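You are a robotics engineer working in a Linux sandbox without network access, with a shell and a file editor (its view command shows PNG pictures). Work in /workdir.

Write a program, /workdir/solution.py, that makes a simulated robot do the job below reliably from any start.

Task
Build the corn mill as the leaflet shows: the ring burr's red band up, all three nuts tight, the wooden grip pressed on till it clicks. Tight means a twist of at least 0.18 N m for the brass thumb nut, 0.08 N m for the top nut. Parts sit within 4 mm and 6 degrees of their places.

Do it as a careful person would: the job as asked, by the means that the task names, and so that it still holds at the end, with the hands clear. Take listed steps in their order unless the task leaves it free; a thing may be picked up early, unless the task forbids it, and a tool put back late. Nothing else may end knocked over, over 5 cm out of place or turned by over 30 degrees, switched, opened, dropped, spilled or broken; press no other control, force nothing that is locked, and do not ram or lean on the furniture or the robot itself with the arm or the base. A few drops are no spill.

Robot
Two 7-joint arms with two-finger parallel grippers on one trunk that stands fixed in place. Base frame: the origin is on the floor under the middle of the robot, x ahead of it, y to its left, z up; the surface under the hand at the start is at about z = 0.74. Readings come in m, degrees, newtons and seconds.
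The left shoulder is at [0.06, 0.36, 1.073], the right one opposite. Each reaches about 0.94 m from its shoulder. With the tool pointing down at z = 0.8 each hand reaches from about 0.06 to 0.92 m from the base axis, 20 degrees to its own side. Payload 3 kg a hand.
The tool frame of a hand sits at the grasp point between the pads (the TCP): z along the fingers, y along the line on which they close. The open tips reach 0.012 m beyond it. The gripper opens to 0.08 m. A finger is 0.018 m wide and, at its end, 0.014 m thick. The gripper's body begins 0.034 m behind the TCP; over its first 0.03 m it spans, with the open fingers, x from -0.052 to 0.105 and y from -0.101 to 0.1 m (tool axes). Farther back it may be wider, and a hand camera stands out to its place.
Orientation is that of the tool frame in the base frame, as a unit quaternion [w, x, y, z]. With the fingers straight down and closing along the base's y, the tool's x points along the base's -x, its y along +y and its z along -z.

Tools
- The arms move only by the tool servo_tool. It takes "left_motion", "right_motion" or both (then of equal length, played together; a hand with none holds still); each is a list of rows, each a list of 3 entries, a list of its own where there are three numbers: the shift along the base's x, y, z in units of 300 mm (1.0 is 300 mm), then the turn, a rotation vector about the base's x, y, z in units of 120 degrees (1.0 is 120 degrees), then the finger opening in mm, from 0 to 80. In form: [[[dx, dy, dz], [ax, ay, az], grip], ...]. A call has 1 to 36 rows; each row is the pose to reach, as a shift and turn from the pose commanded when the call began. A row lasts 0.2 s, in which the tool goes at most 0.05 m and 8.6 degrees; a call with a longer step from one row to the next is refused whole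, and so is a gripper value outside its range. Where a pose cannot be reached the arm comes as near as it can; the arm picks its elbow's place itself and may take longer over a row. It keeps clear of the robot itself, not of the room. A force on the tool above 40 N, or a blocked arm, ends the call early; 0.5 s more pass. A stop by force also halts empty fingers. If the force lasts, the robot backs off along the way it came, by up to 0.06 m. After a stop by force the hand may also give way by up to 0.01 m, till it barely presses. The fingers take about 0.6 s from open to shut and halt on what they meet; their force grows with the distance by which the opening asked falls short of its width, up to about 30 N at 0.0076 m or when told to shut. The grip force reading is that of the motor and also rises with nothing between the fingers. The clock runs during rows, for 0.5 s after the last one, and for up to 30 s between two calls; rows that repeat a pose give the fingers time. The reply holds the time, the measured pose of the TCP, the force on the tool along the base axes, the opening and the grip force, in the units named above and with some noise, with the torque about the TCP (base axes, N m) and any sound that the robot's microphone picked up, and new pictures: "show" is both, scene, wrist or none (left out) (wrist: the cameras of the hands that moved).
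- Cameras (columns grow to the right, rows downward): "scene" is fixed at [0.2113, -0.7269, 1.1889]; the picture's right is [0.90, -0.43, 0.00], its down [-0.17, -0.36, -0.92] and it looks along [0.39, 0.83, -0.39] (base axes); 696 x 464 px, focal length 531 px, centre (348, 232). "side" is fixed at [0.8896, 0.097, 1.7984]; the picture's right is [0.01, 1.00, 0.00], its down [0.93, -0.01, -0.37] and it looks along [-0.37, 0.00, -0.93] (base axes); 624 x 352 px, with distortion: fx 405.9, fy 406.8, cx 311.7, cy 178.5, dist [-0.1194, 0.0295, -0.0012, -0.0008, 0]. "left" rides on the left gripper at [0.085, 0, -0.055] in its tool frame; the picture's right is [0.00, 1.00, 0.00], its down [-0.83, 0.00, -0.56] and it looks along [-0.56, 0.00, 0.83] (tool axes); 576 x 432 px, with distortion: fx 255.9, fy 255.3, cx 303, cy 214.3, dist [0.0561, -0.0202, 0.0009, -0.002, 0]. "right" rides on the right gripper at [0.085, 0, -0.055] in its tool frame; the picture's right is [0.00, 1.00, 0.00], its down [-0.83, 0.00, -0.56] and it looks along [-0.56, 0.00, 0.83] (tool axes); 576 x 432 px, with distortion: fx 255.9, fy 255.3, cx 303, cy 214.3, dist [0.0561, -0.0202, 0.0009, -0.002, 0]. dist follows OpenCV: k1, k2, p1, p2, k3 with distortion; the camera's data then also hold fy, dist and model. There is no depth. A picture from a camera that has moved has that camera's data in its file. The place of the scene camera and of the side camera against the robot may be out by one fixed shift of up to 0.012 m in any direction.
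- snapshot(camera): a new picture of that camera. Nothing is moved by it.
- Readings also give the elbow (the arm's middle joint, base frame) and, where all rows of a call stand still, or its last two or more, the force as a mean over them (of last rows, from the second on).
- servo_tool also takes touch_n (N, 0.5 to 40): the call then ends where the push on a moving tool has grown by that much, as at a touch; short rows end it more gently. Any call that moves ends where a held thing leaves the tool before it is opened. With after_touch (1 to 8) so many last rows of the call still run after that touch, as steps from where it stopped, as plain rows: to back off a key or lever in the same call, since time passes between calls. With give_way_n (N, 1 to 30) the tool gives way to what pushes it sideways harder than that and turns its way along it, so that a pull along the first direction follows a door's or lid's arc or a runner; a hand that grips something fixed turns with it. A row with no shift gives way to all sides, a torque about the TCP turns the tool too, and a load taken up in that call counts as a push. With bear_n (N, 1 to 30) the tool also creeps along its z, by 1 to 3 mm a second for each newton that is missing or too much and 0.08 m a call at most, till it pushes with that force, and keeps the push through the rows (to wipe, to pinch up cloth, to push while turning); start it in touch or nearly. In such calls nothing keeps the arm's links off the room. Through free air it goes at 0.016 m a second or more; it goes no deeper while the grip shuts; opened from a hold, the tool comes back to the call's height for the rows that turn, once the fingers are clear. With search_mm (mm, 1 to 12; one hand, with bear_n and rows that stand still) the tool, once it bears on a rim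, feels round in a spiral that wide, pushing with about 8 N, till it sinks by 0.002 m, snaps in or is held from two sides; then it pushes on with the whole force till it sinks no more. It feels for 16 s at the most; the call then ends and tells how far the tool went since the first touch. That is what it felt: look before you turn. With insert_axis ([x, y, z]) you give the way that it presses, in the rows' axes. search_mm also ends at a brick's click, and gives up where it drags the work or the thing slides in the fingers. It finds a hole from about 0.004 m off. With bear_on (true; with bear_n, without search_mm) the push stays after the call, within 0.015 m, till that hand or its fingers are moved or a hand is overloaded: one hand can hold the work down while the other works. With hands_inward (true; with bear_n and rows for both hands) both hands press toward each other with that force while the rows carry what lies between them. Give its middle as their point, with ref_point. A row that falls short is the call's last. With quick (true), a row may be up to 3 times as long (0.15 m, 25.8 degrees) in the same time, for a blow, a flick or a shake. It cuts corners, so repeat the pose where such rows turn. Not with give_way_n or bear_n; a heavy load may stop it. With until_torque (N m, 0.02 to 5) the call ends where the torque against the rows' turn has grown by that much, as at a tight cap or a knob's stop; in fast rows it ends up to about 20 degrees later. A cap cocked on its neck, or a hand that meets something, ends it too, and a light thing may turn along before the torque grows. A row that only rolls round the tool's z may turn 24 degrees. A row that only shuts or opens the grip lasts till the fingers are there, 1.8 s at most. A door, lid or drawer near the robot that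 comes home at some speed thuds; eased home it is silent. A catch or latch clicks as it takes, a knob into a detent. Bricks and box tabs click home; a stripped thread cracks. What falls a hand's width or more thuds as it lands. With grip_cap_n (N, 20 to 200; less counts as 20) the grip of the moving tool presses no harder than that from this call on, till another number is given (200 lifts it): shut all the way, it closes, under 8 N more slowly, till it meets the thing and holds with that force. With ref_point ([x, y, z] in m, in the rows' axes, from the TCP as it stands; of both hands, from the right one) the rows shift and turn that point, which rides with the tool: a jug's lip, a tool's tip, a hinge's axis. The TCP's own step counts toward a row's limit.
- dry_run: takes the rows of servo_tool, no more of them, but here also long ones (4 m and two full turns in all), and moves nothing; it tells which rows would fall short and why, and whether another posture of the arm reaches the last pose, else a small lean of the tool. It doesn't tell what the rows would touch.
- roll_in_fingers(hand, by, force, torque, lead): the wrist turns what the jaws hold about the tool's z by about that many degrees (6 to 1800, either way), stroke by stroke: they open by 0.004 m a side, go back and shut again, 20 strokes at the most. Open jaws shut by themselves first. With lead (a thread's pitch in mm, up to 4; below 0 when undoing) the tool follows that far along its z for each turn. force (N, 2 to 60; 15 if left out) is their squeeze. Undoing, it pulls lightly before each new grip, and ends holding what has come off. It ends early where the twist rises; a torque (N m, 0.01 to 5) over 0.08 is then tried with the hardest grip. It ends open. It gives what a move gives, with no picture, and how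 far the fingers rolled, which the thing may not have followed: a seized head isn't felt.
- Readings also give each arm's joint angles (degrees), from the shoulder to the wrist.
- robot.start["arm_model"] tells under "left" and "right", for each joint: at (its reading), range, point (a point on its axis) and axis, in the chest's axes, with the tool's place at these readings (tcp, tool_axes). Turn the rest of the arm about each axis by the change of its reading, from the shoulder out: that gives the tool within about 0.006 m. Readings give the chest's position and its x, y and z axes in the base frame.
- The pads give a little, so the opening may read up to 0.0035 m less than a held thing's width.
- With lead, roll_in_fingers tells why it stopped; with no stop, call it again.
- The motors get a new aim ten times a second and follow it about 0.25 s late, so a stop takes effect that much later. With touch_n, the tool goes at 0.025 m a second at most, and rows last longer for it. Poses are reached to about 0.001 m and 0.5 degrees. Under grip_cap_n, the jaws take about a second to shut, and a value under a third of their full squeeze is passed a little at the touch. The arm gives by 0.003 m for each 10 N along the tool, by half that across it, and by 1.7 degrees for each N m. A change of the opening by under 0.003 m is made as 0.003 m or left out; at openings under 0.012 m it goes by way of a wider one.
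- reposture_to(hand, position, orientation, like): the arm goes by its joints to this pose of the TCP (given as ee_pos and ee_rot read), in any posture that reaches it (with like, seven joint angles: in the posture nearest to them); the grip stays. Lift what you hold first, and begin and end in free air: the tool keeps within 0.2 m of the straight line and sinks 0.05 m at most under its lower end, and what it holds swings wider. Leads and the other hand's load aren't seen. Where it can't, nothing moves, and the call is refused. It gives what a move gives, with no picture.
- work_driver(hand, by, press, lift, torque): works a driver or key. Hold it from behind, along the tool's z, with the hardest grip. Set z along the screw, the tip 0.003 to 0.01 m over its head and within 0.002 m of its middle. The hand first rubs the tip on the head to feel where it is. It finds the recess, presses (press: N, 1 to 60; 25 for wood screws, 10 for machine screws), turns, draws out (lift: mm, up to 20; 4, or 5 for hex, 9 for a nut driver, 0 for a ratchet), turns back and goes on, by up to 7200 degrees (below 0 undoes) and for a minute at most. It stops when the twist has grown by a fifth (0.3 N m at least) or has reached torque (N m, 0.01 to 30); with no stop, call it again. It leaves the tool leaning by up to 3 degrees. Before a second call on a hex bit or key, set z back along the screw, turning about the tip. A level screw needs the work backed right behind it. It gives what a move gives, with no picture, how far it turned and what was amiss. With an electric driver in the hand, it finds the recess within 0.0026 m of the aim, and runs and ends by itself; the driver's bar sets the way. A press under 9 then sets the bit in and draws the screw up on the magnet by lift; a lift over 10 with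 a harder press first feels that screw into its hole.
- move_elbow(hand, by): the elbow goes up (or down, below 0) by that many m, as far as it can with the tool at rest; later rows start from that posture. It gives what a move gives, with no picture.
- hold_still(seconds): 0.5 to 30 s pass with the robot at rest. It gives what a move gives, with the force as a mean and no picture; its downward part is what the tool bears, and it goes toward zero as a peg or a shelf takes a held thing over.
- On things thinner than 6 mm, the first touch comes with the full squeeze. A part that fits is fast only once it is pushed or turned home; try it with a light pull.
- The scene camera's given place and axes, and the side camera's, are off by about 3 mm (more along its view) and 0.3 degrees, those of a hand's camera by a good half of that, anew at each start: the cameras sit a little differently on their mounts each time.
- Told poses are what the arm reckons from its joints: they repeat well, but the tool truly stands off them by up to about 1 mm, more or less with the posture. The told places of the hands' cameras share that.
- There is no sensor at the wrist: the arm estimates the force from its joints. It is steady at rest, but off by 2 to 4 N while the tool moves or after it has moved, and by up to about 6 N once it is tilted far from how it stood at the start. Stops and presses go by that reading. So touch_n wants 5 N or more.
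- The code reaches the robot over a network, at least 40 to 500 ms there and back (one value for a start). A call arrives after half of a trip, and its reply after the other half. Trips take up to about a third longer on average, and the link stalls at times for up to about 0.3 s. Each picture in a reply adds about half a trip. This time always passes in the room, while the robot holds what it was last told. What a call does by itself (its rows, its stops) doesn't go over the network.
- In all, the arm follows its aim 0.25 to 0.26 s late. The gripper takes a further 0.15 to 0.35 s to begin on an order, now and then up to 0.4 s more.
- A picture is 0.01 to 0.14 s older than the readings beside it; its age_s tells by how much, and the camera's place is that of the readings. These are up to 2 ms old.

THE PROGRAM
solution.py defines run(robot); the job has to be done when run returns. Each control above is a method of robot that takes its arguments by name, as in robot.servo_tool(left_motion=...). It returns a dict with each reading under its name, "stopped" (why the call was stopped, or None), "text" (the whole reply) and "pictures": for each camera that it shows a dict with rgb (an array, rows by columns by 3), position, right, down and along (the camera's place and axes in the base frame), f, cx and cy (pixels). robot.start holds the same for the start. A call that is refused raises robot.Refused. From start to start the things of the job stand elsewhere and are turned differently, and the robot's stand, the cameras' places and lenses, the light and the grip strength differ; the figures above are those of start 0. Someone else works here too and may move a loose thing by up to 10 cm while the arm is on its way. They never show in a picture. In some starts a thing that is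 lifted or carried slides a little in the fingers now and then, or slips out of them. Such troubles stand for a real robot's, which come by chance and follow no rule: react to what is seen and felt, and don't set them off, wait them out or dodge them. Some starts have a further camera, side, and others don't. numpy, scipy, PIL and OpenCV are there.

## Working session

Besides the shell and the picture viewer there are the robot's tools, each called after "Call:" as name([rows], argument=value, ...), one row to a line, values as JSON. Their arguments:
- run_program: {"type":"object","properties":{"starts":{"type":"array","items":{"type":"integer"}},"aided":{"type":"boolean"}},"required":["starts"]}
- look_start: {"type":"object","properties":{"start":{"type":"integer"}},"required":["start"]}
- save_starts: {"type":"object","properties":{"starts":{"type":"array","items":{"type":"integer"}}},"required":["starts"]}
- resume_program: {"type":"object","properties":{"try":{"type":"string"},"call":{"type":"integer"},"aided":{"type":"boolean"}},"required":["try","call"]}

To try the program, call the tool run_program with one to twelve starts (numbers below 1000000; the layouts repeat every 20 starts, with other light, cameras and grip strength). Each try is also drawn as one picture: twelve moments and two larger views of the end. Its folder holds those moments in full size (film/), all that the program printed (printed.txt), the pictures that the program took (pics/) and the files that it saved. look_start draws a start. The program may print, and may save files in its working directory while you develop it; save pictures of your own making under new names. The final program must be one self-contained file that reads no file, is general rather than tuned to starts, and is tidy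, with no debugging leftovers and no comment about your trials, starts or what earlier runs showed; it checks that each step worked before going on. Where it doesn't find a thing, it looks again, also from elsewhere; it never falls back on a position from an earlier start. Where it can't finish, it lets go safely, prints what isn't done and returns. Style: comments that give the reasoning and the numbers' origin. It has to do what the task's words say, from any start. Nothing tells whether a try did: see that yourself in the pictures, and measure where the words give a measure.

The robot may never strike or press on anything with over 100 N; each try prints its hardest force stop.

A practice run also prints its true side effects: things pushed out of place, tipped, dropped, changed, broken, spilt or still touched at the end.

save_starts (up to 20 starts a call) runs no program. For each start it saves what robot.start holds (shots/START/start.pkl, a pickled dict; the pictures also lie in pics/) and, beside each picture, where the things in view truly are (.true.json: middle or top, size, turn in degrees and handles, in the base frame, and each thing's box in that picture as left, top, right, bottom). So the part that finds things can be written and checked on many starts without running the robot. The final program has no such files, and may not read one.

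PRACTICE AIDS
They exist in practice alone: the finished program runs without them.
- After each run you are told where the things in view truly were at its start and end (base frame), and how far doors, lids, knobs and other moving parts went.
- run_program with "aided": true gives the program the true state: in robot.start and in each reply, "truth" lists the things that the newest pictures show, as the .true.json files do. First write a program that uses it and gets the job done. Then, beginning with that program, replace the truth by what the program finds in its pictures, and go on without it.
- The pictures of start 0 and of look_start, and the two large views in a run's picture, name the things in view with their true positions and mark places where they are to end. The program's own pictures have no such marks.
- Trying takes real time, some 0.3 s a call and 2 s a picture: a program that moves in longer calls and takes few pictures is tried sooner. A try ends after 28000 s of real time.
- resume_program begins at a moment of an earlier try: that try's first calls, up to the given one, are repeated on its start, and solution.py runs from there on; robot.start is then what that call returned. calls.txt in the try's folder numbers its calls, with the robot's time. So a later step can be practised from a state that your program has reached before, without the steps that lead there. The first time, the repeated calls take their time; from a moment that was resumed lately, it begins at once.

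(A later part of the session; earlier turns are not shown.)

```bash
cd /workdir && cat src/c_arms.py src/d_planner.py
```

```text
# ---------------------------------------------------------------- the arms

class Kinematics:
    """One arm's geometry, from the axes that the robot tells. Joint angles are in radians; all works on batches."""

    def __init__(self, model, chest):
        self.at = np.radians(model["at"])
        self.low, self.high = np.radians(model["range"]).T
        self.points = np.array(model["point"]) + chest
        self.axes = unit(np.array(model["axis"], float))
        self.cross = np.array([np.cross(np.eye(3), axis) for axis in self.axes])
        self.tool = moved(np.eye(4), np.array(model["tcp"]) + chest)
        self.tool[:3, :3] = Rotation.from_matrix(np.array(model["tool_axes"]).T).as_matrix()

    def chain(self, joints):
        """The tool's pose, and each joint's point and axis."""
        angle = (np.atleast_2d(joints) - self.at)[..., None, None]
        steps = np.tile(np.eye(4), angle.shape[:2] + (1, 1))
        steps[..., :3, :3] += np.sin(angle) * self.cross + (1 - np.cos(angle)) * (self.cross @ self.cross)
        steps[..., :3, 3] = self.points - (steps[..., :3, :3] @ self.points[..., None])[..., 0]
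        for joint in range(1, 7):
            steps[:, joint] = steps[:, joint - 1] @ steps[:, joint]
        points = (steps[..., :3, :3] @ self.points[..., None])[..., 0] + steps[..., :3, 3]
        return steps[:, 6] @ self.tool, points, (steps[..., :3, :3] @ self.axes[..., None])[..., 0]

    def jacobian(self, joints):
        """The tool's pose and how it follows the joints; a radian of turn weighs like 0.3 m."""
        tool, points, axes = self.chain(joints)
        return tool, np.concatenate([np.cross(axes, tool[:, None, :3, 3] - points), 0.3 * axes], 2).transpose(0, 2, 1)

    def solve(self, poses, seeds, rounds=25, relax=0.0):
        """Damped least squares. With relax, the spare freedom takes the joints off their limits."""
        joints = np.array(seeds, float)
        middle, half = (self.high + self.low) / 2, (self.high - self.low) / 2
        for count in range(rounds):
            tool, jacobian = self.jacobian(joints)
            twist = Rotation.from_matrix(poses[:, :3, :3] @ tool[:, :3, :3].transpose(0, 2, 1)).as_rotvec()
            error = np.c_[poses[:, :3, 3] - tool[:, :3, 3], 0.3 * twist]
            wish = -((joints - middle) / half) ** 7 * relax * (count < rounds - 6)
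            rest = error[..., None] - jacobian @ wish[..., None]
            back = jacobian.transpose(0, 2, 1)
            change = wish + (back @ np.linalg.solve(jacobian @ back + 1e-4 * np.eye(6), rest))[..., 0]
            change /= np.maximum(1, np.abs(change).max(1) / 0.35)[:, None]
            joints = np.clip(joints + change, self.low, self.high)
        return joints, np.linalg.norm(error, axis=1) < 1 * MM

    def strain(self, joints):
        """How awkward postures are: near a joint's limit, a singularity or the arm's own links. About 0 is easy."""
        joints = np.atleast_2d(joints)
        room = np.degrees(np.minimum(joints - self.low, self.high - joints))
        tool, jacobian = self.jacobian(joints)
        weakest = np.linalg.svd(jacobian, compute_uv=False)[:, -1]
        return ((np.maximum(0, 1 - room / 22) ** 2).sum(1) * 6 + np.maximum(0, 1 - weakest / 0.09) ** 2 * 8
                + 0.35 * joints[:, 2] ** 2 + 0.2 * joints[:, 4] ** 2)

    def postures(self, poses):
        """The easiest posture for each pose and its strain (infinite where there is none)."""
        poses = np.array(poses)
        away = poses[:, :3, 3] - self.points[0]
        bearing = np.arctan2(away[:, 1], away[:, 0]) * np.sign(self.axes[0, 2])
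        # The search starts with the elbow up or swung to either side, and the last joint wound either way.
        seeds = np.radians([[swing, 15, -swing, 130, 0, 45, roll] for swing in (0, -55, 55) for roll in (-140, 40)])
        seeds = (seeds[:, None] + bearing[:, None] * np.eye(7)[0]).reshape(-1, 7)
        joints, reached = self.solve(np.tile(poses, (6, 1, 1)), np.clip(seeds, self.low, self.high), 45, 0.5)
        strain = np.where(reached, self.strain(joints), np.inf).reshape(6, -1)
        best, index = strain.argmin(0), np.arange(len(poses))
        return joints.reshape(6, -1, 7)[best, index], strain[best, index]

    def links(self, joints):
        """Centres of the balls that wrap the arm from its shoulder to its wrist."""
        points = self.chain(joints)[1]
        share = np.linspace(0, 1, 6)[:, None]
        return np.concatenate([points[:, None, a] + share * (points[:, None, b] - points[:, None, a])
                               for a, b in ((1, 2), (3, 4))], 1)


class Arm:
    """One arm with its hand. All moves are worked out from the measured pose."""

    def __init__(self, robot, side, readings):
        self.robot, self.side, self.readings = robot, side, readings
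        self.kinematics = Kinematics(robot.start["arm_model"][side], np.array(robot.start["chest position"]))
        self.grip = 80.0  # the opening asked for, mm
        self.held = None  # the part in the fingers
        self.in_hand = None  # its pose in the tool's axes

    def reading(self, name):
        return np.array(self.readings[f"{self.side}_{name}"], float)

    @property
    def pose(self):
        pose = moved(np.eye(4), self.reading("ee_pos"))
        pose[:3, :3] = Rotation.from_quat(np.roll(self.reading("ee_rot"), -1)).as_matrix()
        return pose

    @property
    def joints(self):
        return np.radians(self.reading("joint angles"))

    @property
    def opening(self):
        return float(self.reading("gripper_width")) / MM

    def call(self, control, **arguments):
        reply = getattr(self.robot, control)(**arguments)
        self.readings.update(reply)
        return reply

    def servo(self, rows, **options):
        """Rows of (shift in m, rotation vector in degrees). Tells why the call was stopped, if it was."""
        motion = [[list(offset / 0.3), list(twist / 120), float(self.grip)] for offset, twist in rows]
        return self.call("servo_tool", **{f"{self.side}_motion": motion}, **options)["stopped"]

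    def move(self, target, step=40.0, **options):
        """Goes straight to a pose, by `step` mm a row (0.2 s)."""
        offset, twist = target[:3, 3] - self.pose[:3, 3], rotation_between(self.pose, target)
        count = max(1, math.ceil(max(np.linalg.norm(offset) / MM / step, np.linalg.norm(twist) / min(8, step))))
        for done in range(0, count, 36):
            shares = np.arange(1, min(36, count - done) + 1) / count
            stopped = self.servo([(offset * share, twist * share) for share in shares], **options)
            if stopped:
                return stopped
        return None

    def stay(self, rows=1, **options):
        return self.servo([(np.zeros(3), np.zeros(3))] * rows, **options)

    def set_grip(self, opening, **options):
        self.grip = min(80.0, opening)
        self.stay(2, **options)

    def reposture(self, joints):
        pose = self.kinematics.chain(joints)[0][0]
        orientation = np.roll(Rotation.from_matrix(pose[:3, :3]).as_quat(), 1)
        return self.call("reposture_to", hand=self.side, position=list(pose[:3, 3]), orientation=list(orientation),
                         like=list(np.degrees(joints)))["stopped"]


# ---------------------------------------------------------------- what stands where, and ways among it

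class Trouble(Exception):
    """A step didn't work; the message says how."""


@dataclass(eq=False)
class Thing:
    name: str
    shape: Shape
    pose: np.ndarray = None  # None while its place isn't known
    fitted: bool = False


FAR = 40 * MM  # clearances beyond this are all the same
LINK_RADIUS = 75 * MM


def apart(shape, pose, other, other_pose):
    """Distance between two shapes, up to FAR."""
    relative = inverse(other_pose) @ pose
    middle = apply(relative, shape.middle)
    if np.linalg.norm(middle - np.clip(middle, other.low, other.high)) > shape.radius + FAR:
        return FAR
    return min(other.nearest(apply(relative, shape.outline), FAR),
               shape.nearest(apply(inverse(relative), other.outline), FAR))


class Planner:
    """Clearances in the room, and travel by ways that keep them."""

    def __init__(self, arms, things):
        self.arms, self.things = arms, things

    def standing(self, ignore=()):
        carried = [arm.held for arm in self.arms]
        return [t for t in self.things if t.pose is not None and t not in ignore and t not in carried]

    def room(self, shape, pose, ignore=()):
        """Distance of a shape from the nearest thing."""
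        return min([FAR] + [apart(shape, pose, t.shape, t.pose) for t in self.standing(ignore)])

    @staticmethod
    def height(shape, pose):
        return (shape.outline @ pose[2, :3]).min() + pose[2, 3] - TABLE

    def link_room(self, arm, joints):
        """Distance of the arm's links from the table and the things, and of its hand from its own column."""
        balls = arm.kinematics.links(joints)[0]
        nearest = [t.shape.nearest(apply(inverse(t.pose), balls), LINK_RADIUS + FAR) for t in self.standing()]
        column = np.linspace(balls[0] - [0, 0, 0.33], balls[0], 6)
        own = hand_shape(80).nearest(apply(inverse(arm.kinematics.chain(joints)[0][0]), column), LINK_RADIUS + FAR)
        return min(nearest + [own, balls[:, 2].min() - TABLE]) - LINK_RADIUS

    def other_arm_room(self, arm, joints):
        """Distance from the other arm; each hand counts as two balls of 0.13 m."""
        def balls(which, angles):
            hand = apply(which.kinematics.chain(angles)[0][0], np.array([[0.01, 0, -0.06], [0, 0, -0.16]]))
            return np.vstack([which.kinematics.links(angles)[0], hand]), np.r_[np.full(12, LINK_RADIUS), 0.13, 0.13]
        other = next(a for a in self.arms if a is not arm)
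        (mine, my_radii), (its, its_radii) = balls(arm, joints), balls(other, other.joints)
        return (np.linalg.norm(mine[:, None] - its, axis=2) - my_radii[:, None] - its_radii).min()

    def travel_room(self, arm, joints):
        """The least clearance of the whole arm with its load."""
        tool = arm.kinematics.chain(joints)[0][0]
        shapes = [(hand_shape(round(arm.opening)), tool)] + ([(arm.held.shape, tool @ arm.in_hand)] if arm.held else [])
        return min([self.link_room(arm, joints), self.other_arm_room(arm, joints)]
                   + [min(self.room(*placed), self.height(*placed)) for placed in shapes])

    def passable(self, arm, start, end, end_rooms):
        """Can the joints turn evenly from one posture to another?

        25 mm of room are asked, except near ends that have less themselves.
        """
        count = 3 + int(np.abs(end - start).max() / math.radians(4))
        path = np.linspace(start, end, count)
        places = arm.kinematics.chain(path)[0][:, :3, 3]
        for index in sorted(range(1, count - 1), key=lambda i: -(i & -i)):  # coarse steps first
            asked = min(0.7 * room + 0.08 * np.linalg.norm(places[index] - at)
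                        for room, at in zip(end_rooms, places[[0, -1]]))
            if self.travel_room(arm, path[index]) < min(asked, 25 * MM):
                return False
        return True

    def hops(self, arm, start, end):
        """The robot turns its joints evenly only if the tool stays near the straight line, so long ways are halved."""
        places = arm.kinematics.chain(np.linspace(start, end, 9))[0][:, :3, 3]
        bulge = np.linalg.norm(places - np.linspace(places[0], places[-1], 9), axis=1).max()
        sink = min(places[0, 2], places[-1, 2]) - places[:, 2].min()
        if bulge < 0.12 and sink < 0.03 and np.abs(end - start).max() < math.radians(200):
            return [end]
        return self.hops(arm, start, (start + end) / 2) + self.hops(arm, (start + end) / 2, end)

    @staticmethod
    def ladder(arm, joints):
        """Postures with the tool higher and higher over its place, or as near to that as the arm gets."""
        kinematics = arm.kinematics
        pose, rungs = kinematics.chain(joints)[0][0], [joints]
        for rise in np.arange(0.05, max(0.06, TABLE + 0.45 - pose[2, 3]), 0.06):
            joints = kinematics.solve(moved(pose, UP * rise)[None], joints[None], 10)[0][0]
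            rungs.append(np.clip(joints, kinematics.low + 0.08, kinematics.high - 0.08))
        return rungs

    def route(self, arm, goal):
        """The shortest free way to a posture, by the ladders over both ends and their middle.

        Only the links on what is so far the shortest way get checked.
        """
        start = arm.joints
        ladders = [self.ladder(arm, joints) for joints in (start, goal, (start + goal) / 2)]
        nodes = np.array([start, goal] + [rung for ladder in ladders for rung in ladder[1:]])
        rooms = np.array([self.travel_room(arm, joints) for joints in nodes])
        usable = (rooms > np.clip(0.7 * rooms[:2].min(), 0, 25 * MM)) | (np.arange(len(nodes)) < 2)
        nodes, rooms = nodes[usable], rooms[usable]
        lengths = np.abs(nodes[:, None] - nodes).max(2) + 0.7  # each hop also takes time to start and stop
        checked = set()
        while True:
            total, previous = dijkstra(lengths, indices=1, return_predecessors=True)
            if np.isinf(total[0]):
                return None
            path = [0]
            while path[-1] != 1:
                path.append(previous[path[-1]])
            for a, b in zip(path, path[1:]):
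                if (a, b) not in checked and not self.passable(arm, nodes[a], nodes[b], rooms[[a, b]]):
                    lengths[a, b] = lengths[b, a] = np.inf
                    break
                checked.add((a, b))
            else:
                return [hop for a, b in zip(path, path[1:]) for hop in self.hops(arm, nodes[a], nodes[b])]

    def travel(self, arm, goal):
        route = self.route(arm, goal)
        if route is None:
            raise Trouble(f"no free way for the {arm.side} arm")
        for joints in route:
            try:
                stopped = arm.reposture(joints)
            except arm.robot.Refused as refusal:
                raise Trouble(f"the {arm.side} arm can't go there") from refusal
            if stopped:
                raise Trouble(f"the {arm.side} arm was stopped on its way: {stopped}")

    def park(self, arm):
        """Takes an arm out to its own side, where the other one never needs to go."""
        sign = 1 if arm.side == "left" else -1
        pose = moved(hand_down(45 * sign), [0.30, 0.70 * sign, 1.15])
        if gap(arm.pose, pose) > 0.02:
            self.travel(arm, arm.kinematics.postures([pose])[0][0])

    def make_way(self, arm):
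        for other in self.arms:
            if other is not arm:
                self.park(other)

    def postures_along(self, arm, ways):
        """For each way of tool poses: the posture at its first pose, and the highest strain along it."""
        kinematics = arm.kinematics
        results = []
        # Near the shoulder a posture may serve one end of a way only, so it is sought from both ends.
        for poses in (ways, ways[:, ::-1]):
            joints, strain = kinematics.postures(poses[:, 0])
            ends = [joints]
            for step in range(1, poses.shape[1]):
                joints, reached = kinematics.solve(poses[:, step], ends[-1], 12)
                smooth = reached & (np.abs(joints - ends[-1]).max(1) < math.radians(40))
                strain = np.where(smooth, np.maximum(strain, kinematics.strain(joints)), np.inf)
                ends.append(joints)
            results.append((ends[0 if poses is ways else -1], strain))
        (forward, forward_strain), (backward, backward_strain) = results
        return (np.where((backward_strain < forward_strain)[:, None], backward, forward),
                np.minimum(forward_strain, backward_strain))

    def way_cost(self, way, opening, ignore):
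        """What it costs to pass close by things: nothing from 12 mm of room on, and no way under 1.5 mm."""
        hand, room = hand_shape(round(opening)), FAR
        if self.height(hand, way[-1]) < 1 * MM:
            return np.inf
        for start, end in zip(way[::-1], way[-2::-1]):
            for share in np.linspace(0, 1, 2 + int(gap(start, end) / (25 * MM))):
                room = min(room, self.room(hand, between(start, end, share), ignore))
                if room < 1.5 * MM:
                    return np.inf
        return 8 * max(0.0, 1 - room / (12 * MM)) ** 2

    def options(self, arms, ways, opening, ignore=()):
        """The ways that an arm can go, as (cost, arm, number of the way, first posture), the cheapest first."""
        costs = np.array([self.way_cost(way, opening, ignore) for way in ways])
        free, found = np.flatnonzero(costs < np.inf), []
        for arm in arms if len(free) else ():
            postures, strains = self.postures_along(arm, np.array(ways)[free])
            found += [(costs[number] + strain + 0.1 * np.abs(joints - arm.joints).max(), arm, number, joints)
                      for number, joints, strain in zip(free, postures, strains)
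                      if strain < np.inf and self.link_room(arm, joints) > 0]
        return sorted(found, key=lambda option: option[0])
```

```bash
cd /workdir && cat proto/job1.py
```

```text
# ---------------------------------------------------------------- prototype (aided)
import pickle, time, os
np.set_printoptions(suppress=True, precision=4, linewidth=200)
NOTE = open('notes.txt', 'w')
def note(*a): print(*a, file=NOTE, flush=True)
STD = ('t:', 'chest', 'left_', 'right_', 'left joints', 'right joints')
CALLS = [0]
_call = Arm.call
def call(self, control, **a):
    t0 = time.time()
    try:
        r = _call(self, control, **a)
    except Exception as e:
        note('REFUSED', control, e); raise
    CALLS[0] += 1
    note('#%d' % CALLS[0], control[:5], self.side, {k: v for k, v in a.items() if 'motion' not in k and k not in ('hand', 'position', 'orientation', 'like')} or '', 't', r['t'], '(%.1f)' % (time.time() - t0), 'p', self.reading('ee_pos'), 'F', self.reading('contact_force'), 'T', self.reading('torque'), 'w %.1f' % self.opening, self.reading('gripper_force'),
         'q', self.reading('joint angles').round().astype(int), [l for l in r['text'].split('\n') if not l.startswith(STD)] or '')
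    return r
Arm.call = call
SHAPES = {'mill body': BODY, 'meal drawer': DRAWER, 'spindle': SPINDLE, 'cone burr': CONE, 'ring burr': RING, 'copper hopper': HOPPER, 'bridge': BRIDGE,
          'brass thumb nut': THUMB_NUT, 'spacer': SPACER, 'crank': CRANK, 'top nut': TOP_NUT, 'wooden grip': GRIP, 'peg block': PEG_BLOCK, 'mill leaflet': LEAFLET}
OFFSET = {'mill body': shift(0, 22.5), 'meal drawer': shift(0, -33), 'crank': shift(-38), 'mill leaflet': shift(0, -96.5) @ LEAFLET_SLOPE}
def true_pose(t):
    return moved(turn('z', t['yaw']), [*t['centre'][:2], t['foot_top_z'][0]]) @ OFFSET.get(t['name'], np.eye(4))
LOG = []; WIDTH = [0]

@dataclass
class Hold:
    tool: np.ndarray
    width: float
    short: float = 0.0
    cost: float = 0.0

def hold(z, width, x=0, y=0, yaw=0, tilt=0, short=0, cost=0):
    return Hold(shift(x, y, z) @ hand_down(yaw, tilt), width, short, cost)

_route = Planner.route
def route(self, arm, goal):
    t0 = time.time(); r = _route(self, arm, goal)
    if r is None:
        for q in (arm.joints, goal):
            tool = arm.kinematics.chain(q)[0][0]
            note('NOROUTE', np.degrees(q).round(), tool[:3, 3], self.link_room(arm, q), self.other_arm_room(arm, q), self.travel_room(arm, q))
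    else: note('route %d hops %.1fs' % (len(r), time.time() - t0))
    return r
Planner.route = route
class Job:
    def __init__(self, robot):
        self.robot = robot
        self.readings = dict(robot.start)
        if 'arm_model' not in robot.start:
            robot.start['arm_model'] = pickle.load(open('/workdir/shots/0/start.pkl', 'rb'))['arm_model']
        self.arms = [Arm(robot, s, self.readings) for s in ('left', 'right')]
        self.things = []
        self.planner = Planner(self.arms, self.things)
        self.truth = robot.start.get('truth', [])
        if robot.start['t'] > 1:
            for c in ('scene', 'side'): self.truth = self.truth + robot.snapshot(camera=c)['truth']
        for t in self.truth:
            if t['name'] in SHAPES and not any(x.name == t['name'] and gap(x.pose, true_pose(t)) < 0.005 for x in self.things):
                self.things.append(Thing(t['name'], SHAPES[t['name']], true_pose(t), t['foot_top_z'][0] > 0.75))
        for a in self.arms: a.grip = min(80, a.opening)
        self.body = self.named('mill body')
        if not any(t.name == 'mill leaflet' for t in self.things):
            self.things.append(Thing('mill leaflet', LEAFLET, on_table(0.80, -0.02, -93) @ LEAFLET_SLOPE))
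        self.things.append(Thing('wall', WALL, on_table(self.named('mill leaflet').pose[0, 3] + 0.22, 0)))
    def named(self, n): return next(t for t in self.things if t.name == n and not t.fitted) if any(t.name == n and not t.fitted for t in self.things) else next(t for t in self.things if t.name == n)
    def look(self, arm, tag, *parts, cam=None):
        r = self.robot.snapshot(camera=cam or arm.side); CALLS[0] += 1
        self.truth = r['truth']
        pic = dict(r['pictures'][cam or arm.side] or {})
        if pic: pic['png'] = cv2.imencode('.png', pic.pop('rgb'))[1]
        LOG.append(0)
        with open('log.pkl', 'ab') as f: pickle.dump(dict(tag=tag, pic=pic, pose=arm.pose, w=arm.opening, hand=cam or arm.side, truth=r['truth'], held=arm.held and arm.held.name, in_hand=arm.in_hand, parts=[p.name for p in parts], guess=[(t.name, t.pose) for t in self.things]), f)
        for t in self.truth:
            if t['name'] in SHAPES and t['name'] not in [x.name for x in self.things]:
                self.things.append(Thing(t['name'], SHAPES[t['name']], true_pose(t)))
        out = []
        for p in parts:
            near = arm.pose @ arm.in_hand if p is arm.held else p.pose
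            ts = sorted([t for t in self.truth if t['name'] == p.name], key=lambda t: gap(true_pose(t), near))
            if not ts: note('   NOT SEEN', p.name); out.append(None); continue
            t = ts[0]; rel = inverse(self.body.pose) @ true_pose(t)
            note('   LOOK', len(LOG) - 1, tag, p.name, t['centre'], 'in body', (rel[:3, 3] / MM).round(1), 'yaw %.0f' % yaw_of(rel), 'tilt', t['tilt'], t['foot_top_z'], {k: v for k, v in t.items() if k not in ('name', 'centre', 'size', 'yaw', 'tilt', 'foot_top_z', 'box')} or '')
            out.append(true_pose(t))
        return out
    def pick_ways(self, part, h, turns):
        return [[raised(g, 60), raised(g, 30), g] for g in (part.pose @ turn('z', a) @ h.tool for a in turns)]
    def place_ways(self, way, h, turns):
        way = way[:-1] + [raised(way[-1], h.short)]
        return [[p @ turn('z', a) @ h.tool for p in way] for a in turns]
    def plan(self, part, holds, way, turns):
        t0 = time.time(); best = None
        for h in holds:
            if best and best[0] < h.cost + 0.8: break
            pw = self.place_ways(way, h, turns)
            places = self.planner.options(self.arms, pw, h.width + 8, [part])
            if not places: continue
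            kw = self.pick_ways(part, h, turns)
            picks = self.planner.options([a for a in self.arms if any(o[1] is a for o in places)], kw, min(80, h.width + 14), [part])
            for arm in self.arms:
                a = next((o for o in picks if o[1] is arm), None); b = next((o for o in places if o[1] is arm), None)
                if a and b and (best is None or a[0] + b[0] + h.cost < best[0]):
                    best = (a[0] + b[0] + h.cost, arm, h, turns[a[2]], a[3], turns[b[2]], b[3])
        note('PLAN', part.name, '%.1fs' % (time.time() - t0), best and (round(best[0], 1), best[1].side, holds.index(best[2]) if False else [x is best[2] for x in holds].index(True), best[3], np.degrees(best[4]).round(), best[5], np.degrees(best[6]).round()))
        if not best: raise Trouble('no plan for ' + part.name)
        return best
    def fetch(self, part, holds, way, turns):
        """picks the part, brings it to the first pose of the way; returns the arm, the hold and the way turned"""
        note('=====', part.name, 'call', CALLS[0])
        for attempt in range(3):
            cost, arm, h, a, qa, b, qb = self.plan(part, holds, way, turns)
            self.planner.make_way(arm)
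            arm.set_grip(h.width + 14)
            self.planner.travel(arm, qa)
            seen, = self.look(arm, 'hover', part)
            shifted = seen is not None and gap(seen, part.pose) > 0.01
            if shifted: note('MOVED at hover', part.name, gap(seen, part.pose))
            if seen is not None: part.pose = seen
            if not shifted: break
        g = part.pose @ turn('z', a) @ h.tool
        arm.move(raised(g, 28), 25); 
        seen, = self.look(arm, 'near', part)
        if seen is not None and gap(seen, part.pose) > 0.004:
            note('MOVED at near', part.name, gap(seen, part.pose)); part.pose = seen; arm.move(raised(g, 70)); return self.fetch(part, holds, way, turns)
        arm.move(g, 5, touch_n=8); arm.move(g)
        WIDTH[0] = h.width; arm.set_grip(0)
        arm.held, arm.in_hand = part, inverse(g) @ part.pose @ turn('z', a)
        arm.move(raised(g, 50), 15)
        self.check(arm, 'lifted', h)
        way = [p @ turn('z', b) for p in way]
        try: self.planner.travel(arm, qb)
        except Trouble:
            self.check(arm, 'stopped', h); raise
        self.put(arm, way[0])
        self.check(arm, 'over', h)
        return arm, h, way
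    def check(self, arm, tag, h):
        part = arm.held
        seen, = self.look(arm, tag, part)
        if abs(arm.opening - h.width) > 3:
            note('LOST', part.name, arm.opening); arm.held = None
            arm.stay(8)
            for c in ('scene', 'side'):
                try: self.look(arm, 'lost', part, cam=c)
                except Exception as e: note(e)
            raise Trouble('lost ' + part.name)
        if seen is not None:
            exp = arm.pose @ arm.in_hand
            t = [t for t in self.truth if t['name'] == part.name and gap(true_pose(t), seen) < 1e-6][0]
            mid = part.shape.middle * [1, 1, 1]
            d = np.array(t['centre']) - apply(exp, mid)
            if np.linalg.norm(d) > 0.0028 or t['tilt'] > 3:
                note('SLIDE', part.name, 'tool', (arm.pose[:3, :3].T @ d / MM).round(1), 'tilt', t['tilt'])
                arm.in_hand = inverse(arm.pose) @ moved(exp, d)
    def put(self, arm, pose, step=20, **kw):
        return arm.move(pose @ inverse(arm.in_hand), step, **kw)
    def short(self, arm, pose):
        return ((arm.pose @ arm.in_hand)[2, 3] - pose[2, 3]) / MM
    def lower(self, arm, pose, step=3, search=4):
        st = self.put(arm, pose, step, touch_n=6)
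        note('   short by %.1f' % self.short(arm, pose))
        if st and self.short(arm, pose) > 3.8 and search:
            self.look(arm, 'stuck', arm.held)
            arm.stay(3, bear_n=9, search_mm=search, insert_axis=[0, 0, -1])
            note('   after search short by %.1f' % self.short(arm, pose))
            here = arm.pose @ arm.in_hand
            pose = moved(here, UP * (pose[2, 3] - here[2, 3]))
            if self.short(arm, pose) > 1: self.put(arm, pose, step, touch_n=6)
            note('   short by %.1f' % self.short(arm, pose))
    def release(self, arm, h, seat, up=60):
        part = arm.held
        self.look(arm, 'placed', part)
        arm.set_grip(h.width + 8)
        arm.held = None; part.pose = seat; part.fitted = True
        arm.move(raised(arm.pose, up), 15)
        self.look(arm, 'after', part, self.body, self.named('spindle'))
    def at(self, x=0, y=0, z=0): return self.body.pose @ shift(x, y, z)

    def drawer(self):
        part = self.named('meal drawer')
        holds = [hold(22, 55, y=y, yaw=yaw, tilt=t, cost=abs(y - 25) / 20 + abs(abs(t) - 15) / 20) for y in (25, 40) for yaw, t in ((90, -15), (-90, 15), (-90, 25), (90, -10))]
        holds.sort(key=lambda h: h.cost)
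        way = [self.at(0, -185, 70), self.at(0, -162, 15.5), self.at(0, -115, 15.5)]
        arm, h, way = self.fetch(part, holds, way, [0])
        self.put(arm, raised(way[1], 5)); self.look(arm, 'front', part)
        self.put(arm, way[1], 3, touch_n=6); self.look(arm, 'front', part)
        self.put(arm, way[2], 3, touch_n=6)
        self.look(arm, 'in', part)
        self.put(arm, raised(way[2], -2), 1, touch_n=6)
        self.look(arm, 'in', part)
        arm.set_grip(66); arm.held = None; part.pose = raised(way[2], -1.5)
        tool = arm.pose
        arm.move(raised(tool, 34), 15)
        self.look(arm, 'released', part)
        push = lambda y, z: moved(tool, self.at(0, y, z)[:3, 3] - tool[:3, 3])
        arm.grip = 30
        arm.move(push(-115 - 12 - 20, 70), 20); arm.stay(2)
        arm.move(push(-115 - 12 - 20, 38), 10, touch_n=8)
        arm.move(push(-58 - 12 - 20, 38), 5, touch_n=8)
        self.look(arm, 'pushing', part)
        arm.move(push(-58 - 12 - 8, 38), 1.5, touch_n=6)
        self.look(arm, 'pushed', part)
        arm.move(push(-58 - 12 - 25, 38), 10)
        arm.move(push(-58 - 12 - 35, 110), 20)
        part.pose = self.at(0, -58, 14); part.fitted = True
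        self.look(arm, 'after', part, self.body)
    def stack(self, name, holds, z_entry, z_seat, turns, x=0, keep=False):
        part = self.named(name)
        way = [self.at(x, 0, z_entry + 25), self.at(x, 0, z_entry + 6), self.at(x, 0, z_seat)]
        arm, h, way = self.fetch(part, holds, way, turns)
        aim = np.zeros(3)
        if x == 0 and name != 'spindle':
            pass
        self.put(arm, moved(way[1], aim)); self.put(arm, moved(way[1], aim))
        self.look(arm, 'entry', part)
        if z_entry - z_seat > 25:
            self.lower(arm, moved(raised(way[1], -20), aim))
            self.put(arm, raised(way[2], h.short + 14), 8, touch_n=6) if z_entry - z_seat > 50 else 0
            self.look(arm, 'entered', part)
        self.lower(arm, raised(way[2], h.short or -1.5))
        if keep: return arm, h, way
        self.release(arm, h, way[2], up=max(50, 215 - (arm.pose[2, 3] - TABLE) / MM))
    def nut(self, name, height, x, z_entry, z_seat, torque):
        part = self.named(name)
        arm, h, way = self.stack(name, [hold(height + 2, 25)], z_entry, z_entry - 3, ROUND, x, keep=True) if False else (None, None, None)
        way = [self.at(x, 0, z_entry + 25), self.at(x, 0, z_entry + 6), self.at(x, 0, z_seat)]
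        arm, h, way = self.fetch(part, [hold(height + 2, 25)], way, ROUND)
        self.put(arm, way[1]); self.put(arm, way[1]); self.look(arm, 'entry', part)
        self.put(arm, way[2], 1.5, touch_n=5); note('   short by %.1f' % self.short(arm, way[2]))
        self.look(arm, 'touch', part)
        for k in range(7 if name == 'top nut' else 0):
            r = arm.call('roll_in_fingers', hand=arm.side, by=450, lead=1.0, torque=torque)
            self.look(arm, 'rolled', part, self.named('spindle'), self.named('crank'))
            if 'twist' in r['text'] or 'torque' in r['text'].split('chest axes')[-1]: break
        arm.grip = arm.opening
        self.release(arm, h, way[2])

    def survey(self):
        for x, y, z, yaw, tilt in ((0.45, 0.28, 1.12, 0, 40), (0.58, 0.17, 1.14, 0, 25), (0.6, 0.17, 1.14, 0, -5)):
            for arm, sign in zip(self.arms, (1, -1)):
                if tilt < 0 and sign > 0: continue
                cam = moved(hand_down(yaw, tilt), [x, y * sign, z + 0.06])
                pose = cam @ shift(-85, 0, 55)
                if tilt < 0: pose = moved(hand_down(0, -5), [0.6, -0.12, 1.12])
                other = self.arms[sign > 0]
                if tilt != 40: self.planner.park(other)
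                self.planner.travel(arm, arm.kinematics.postures([pose])[0][0])
                self.look(arm, 'survey')
    def grip(self):
        part = self.named('wooden grip'); crank = self.named('crank')
        seen, = self.look(next(a for a in self.arms if abs(a.pose[1, 3]) < 0.5), 'crank', crank)
        if seen is None: seen = crank.pose
        seat = moved(turn('z', yaw_of(seen)), self.at(0, 0, 180)[:3, 3]) @ shift(CRANK_ARM)
        way = [raised(seat, 40), raised(seat, 18), seat]
        crank.pose = moved(turn('z', yaw_of(seen)), self.at(0, 0, 170)[:3, 3])
        arm, h, way = self.fetch(part, [hold(28, 28)], way, ROUND)
        self.put(arm, way[1]); self.put(arm, way[1]); self.look(arm, 'entry', part, crank)
        self.lower(arm, way[2], 1.5, search=0)
        self.look(arm, 'touch', part, crank)
        for k in range(6):
            arm.move(raised(arm.pose, -1.5), 0.5)
            self.look(arm, 'press', part, crank)
            if arm.reading('contact_force')[2] > 25 or 'click' in self.readings['text']: break
        self.release(arm, h, way[2])
ROUND = list(range(0, 360, 15)); HEX = list(range(0, 360, 60))
def run(robot):
    j = Job(robot)
    steps = [j.drawer,
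      lambda: j.stack('spindle', [hold(115, 8, yaw=y) for y in (0, 30)], 65, 50, HEX),
      lambda: j.stack('cone burr', [hold(27, 22, tilt=t, short=s, cost=s / 4) for s in (0, 4, 8, 14) for t in (45, 42, 48)], 193, 68, ROUND),
      lambda: j.stack('ring burr', [hold(28, 54, tilt=t, short=s, cost=s / 4) for s in (8, 11, 14) for t in (45, 42)], 193, 67, ROUND),
      lambda: j.stack('copper hopper', [hold(54, 3.5, y=y, tilt=40) for y in (47.2, -47.2)], 193, 87, ROUND),
      lambda: j.stack('bridge', [hold(14, 22, short=s, cost=s / 4) for s in (10, 12)], 193, 138, [0, 180]),
      lambda: j.nut('brass thumb nut', 15, -64, 161, 150, 0.25),
      lambda: j.stack('spacer', [hold(17, 19)], 193, 150, ROUND),
      lambda: j.stack('crank', [hold(13.5, 15.5, x=32, yaw=y) for y in (0, 180)], 193, 170, [0]),
      lambda: j.nut('top nut', 20, 0, 193, 180, 0.12),
      j.grip]
    j.survey()
    for s in steps[FIRST:LAST]:
        try: s()
        except Trouble as e:
            print('TROUBLE', e); note('TROUBLE', e)
            if 'no plan' not in str(e) and 'lost' not in str(e): break
            if 'spindle' in str(e) or 'bridge' in str(e) or 'crank' in str(e) or 'spacer' in str(e): break
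FIRST, LAST = 0, 6
```

```bash
cd /workdir && ls v | head -100; ls runs; ls runs/009_start101; cat dev/cam.py dev/mont.py; cat dev/mock.py
```

```text
a.png
b.png
leaf0.png
leaf1.png
leaf2.png
sc0.jpg
sc12.jpg
sc18.jpg
sc6.jpg
002_start16
003_start4
004_start7
005_start15
006_start15
007_start0
007_start1
007_start10
007_start13
007_start2
007_start3
007_start5
007_start8
008_start0
008_start11
009_start101
009_start103
009_start111
009_start124
009_start135
009_start147
009_start157
009_start169
009_start178
009_start199
calls.txt
film
film.png
log.pkl
notes.txt
pics
printed.txt
solution.py
import numpy as np, cv2
def K(p): return np.array([[p['f'],0,p['cx']],[0,p.get('fy',p['f']),p['cy']],[0,0,1.]])
def RR(p):
    R=np.array([p['right'],p['down'],p['along']],float); u,_,v=np.linalg.svd(R); return u@v
def proj(p,X):
    X=np.atleast_2d(X); c=(X-p['position'])@RR(p).T
    x,y=c[:,0]/c[:,2],c[:,1]/c[:,2]
    k1,k2,p1,p2,k3=p.get('dist',np.zeros(5)); r2=x*x+y*y; k=1+k1*r2+k2*r2**2+k3*r2**3
    return np.c_[p['f']*(x*k+2*p1*x*y+p2*(r2+2*x*x))+p['cx'],p.get('fy',p['f'])*(y*k+p1*(r2+2*y*y)+2*p2*x*y)+p['cy']]
def ray(p,uv):
    n=cv2.undistortPoints(np.array(uv,float).reshape(-1,1,2),K(p),np.array(p.get('dist',np.zeros(5)),float)).reshape(-1,2)
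    return np.c_[n,np.ones(len(n))]@RR(p)
def onz(p,uv,z):
    d=ray(p,uv); return p['position']+d*((z-p['position'][2])/d[:,2])[:,None]
def planeview(p,o,ex,ey,w,h,res):
    """o centre, ex image right, ey image up"""
    u,v=np.meshgrid((np.arange(int(w/res))+.5)*res-w/2,h/2-(np.arange(int(h/res))+.5)*res)
    X=np.array(o)+u[...,None]*np.array(ex)+v[...,None]*np.array(ey)
    m=proj(p,X.reshape(-1,3)).reshape(u.shape+(2,)).astype(np.float32)
    return cv2.remap(p['rgb'],m[...,0],m[...,1],cv2.INTER_CUBIC)
def grid(im,w,h,res,step=0.01,col=(0,255,255)):
    im=im.copy(); H,W=im.shape[:2]
    for k in range(-40,41):
        x=int(round((w/2+k*step)/res)); y=int(round((h/2-k*step)/res))
        if 0<=x<W: im[::4,x]=col; cv2.putText(im,'%d'%round(k*step*1000),(x+1,H-3),0,0.33,col,1)
        if 0<=y<H: im[y,::4]=col; cv2.putText(im,'%d'%round(k*step*1000),(1,y-2),0,0.33,col,1)
    return im
import pickle,sys,cv2,numpy as np
def mont(ims,cols,fn,labels=None):
    h=max(i.shape[0] for i in ims); w=max(i.shape[1] for i in ims)
    out=np.zeros((h*((len(ims)+cols-1)//cols),w*cols,3),np.uint8)
    for k,i in enumerate(ims):
        i=i.copy()
        if labels: cv2.putText(i,str(labels[k]),(3,14),0,0.5,(255,255,0),1)
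        out[h*(k//cols):h*(k//cols)+i.shape[0],w*(k%cols):w*(k%cols)+i.shape[1]]=i
    cv2.imwrite(fn,out[...,::-1])
def crop(rgb,cx,cy,r,z,rot=False,gain=1):
    M=np.array([[z,0,-z*(cx-r)+ (z-1)/2],[0,z,-z*(cy-r)+(z-1)/2]],float)
    o=cv2.warpAffine(rgb,M,(int(2*r*z),int(2*r*z)),flags=cv2.INTER_CUBIC)
    o=np.clip(o*float(gain),0,255).astype(np.uint8)
    return cv2.rotate(o,cv2.ROTATE_180) if rot else o
"""kinematic mock of the robot for checking plans"""
import pickle,sys,os,numpy as np,time
class Refused(Exception): pass
def make(G,start):
    L=pickle.load(open('/workdir/dev/layouts.pkl','rb'))[start]
    s=pickle.load(open('/workdir/shots/%d/start.pkl'%start,'rb'))
    R=G['Rotation']
    class Robot:
        def __init__(self):
            self.start=s; self.Refused=Refused; self.t=0; self.n=0
            s['truth']=[dict(name=n,centre=list(c),size=list(z),yaw=y,tilt=0,foot_top_z=[0.746 if n=='spindle' else 0.74,0]) for n,c,z,y in L]
            self.K={h:G['Kinematics'](s['arm_model'][h],np.array(s['chest position'])) for h in('left','right')}
            self.q={h:np.radians(s[h+'_joint angles']) for h in self.K}; self.w={h:0.08 for h in self.K}
        def reply(self,text=''):
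            r=dict(t=round(self.t,1),text=text,stopped=None,truth=[],pictures={'left':None,'right':None})
            for h in self.K:
                T=self.K[h].chain(self.q[h])[0][0]
                r.update({h+'_ee_pos':T[:3,3],h+'_ee_rot':np.roll(R.from_matrix(T[:3,:3]).as_quat(),1),h+'_joint angles':np.degrees(self.q[h]),h+'_gripper_width':self.w[h],h+'_gripper_force':0,h+'_contact_force':[0,0,0],h+'_torque':[0,0,0]})
            return r
        def snapshot(self,camera): self.t+=0.3; return self.reply()
        def roll_in_fingers(self,**k): return self.reply('twist')
        def reposture_to(self,hand,position,orientation,like): self.q[hand]=np.radians(like); self.t+=2.5; return self.reply()
        def servo_tool(self,**k):
            text=''
            for h in self.K:
                if h+'_motion' in k:
                    T0=self.K[h].chain(self.q[h])[0][0]
                    for d,a,g in k[h+'_motion']:
                        T=T0.copy(); T[:3,3]+=np.array(d)*.3; T[:3,:3]=R.from_rotvec(np.array(a)*120,degrees=True).as_matrix()@T0[:3,:3]
                        q,ok=self.K[h].solve(T[None],self.q[h][None],6); self.q[h]=q[0]; self.t+=.2; self.w[h]=(g if g>0 else G["WIDTH"][0])/1000
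                        if not ok[0]: text='OUT OF REACH'
            self.t+=.5
            return self.reply(text)
    return Robot()
if __name__=='__main__':
    src=open('/workdir/solution.py').read()
    for st in map(int,sys.argv[1:]):
        os.makedirs('/tmp/mock/%d'%st,exist_ok=True); os.chdir('/tmp/mock/%d'%st)
        import types; m=types.ModuleType('sol'); sys.modules['sol']=m; G=m.__dict__; exec(compile(src,'/workdir/solution.py','exec'),G)
        t=time.time(); r=make(G,st); G['run'](r); print(st,'sim',round(r.t),'cpu',round(time.time()-t))
```

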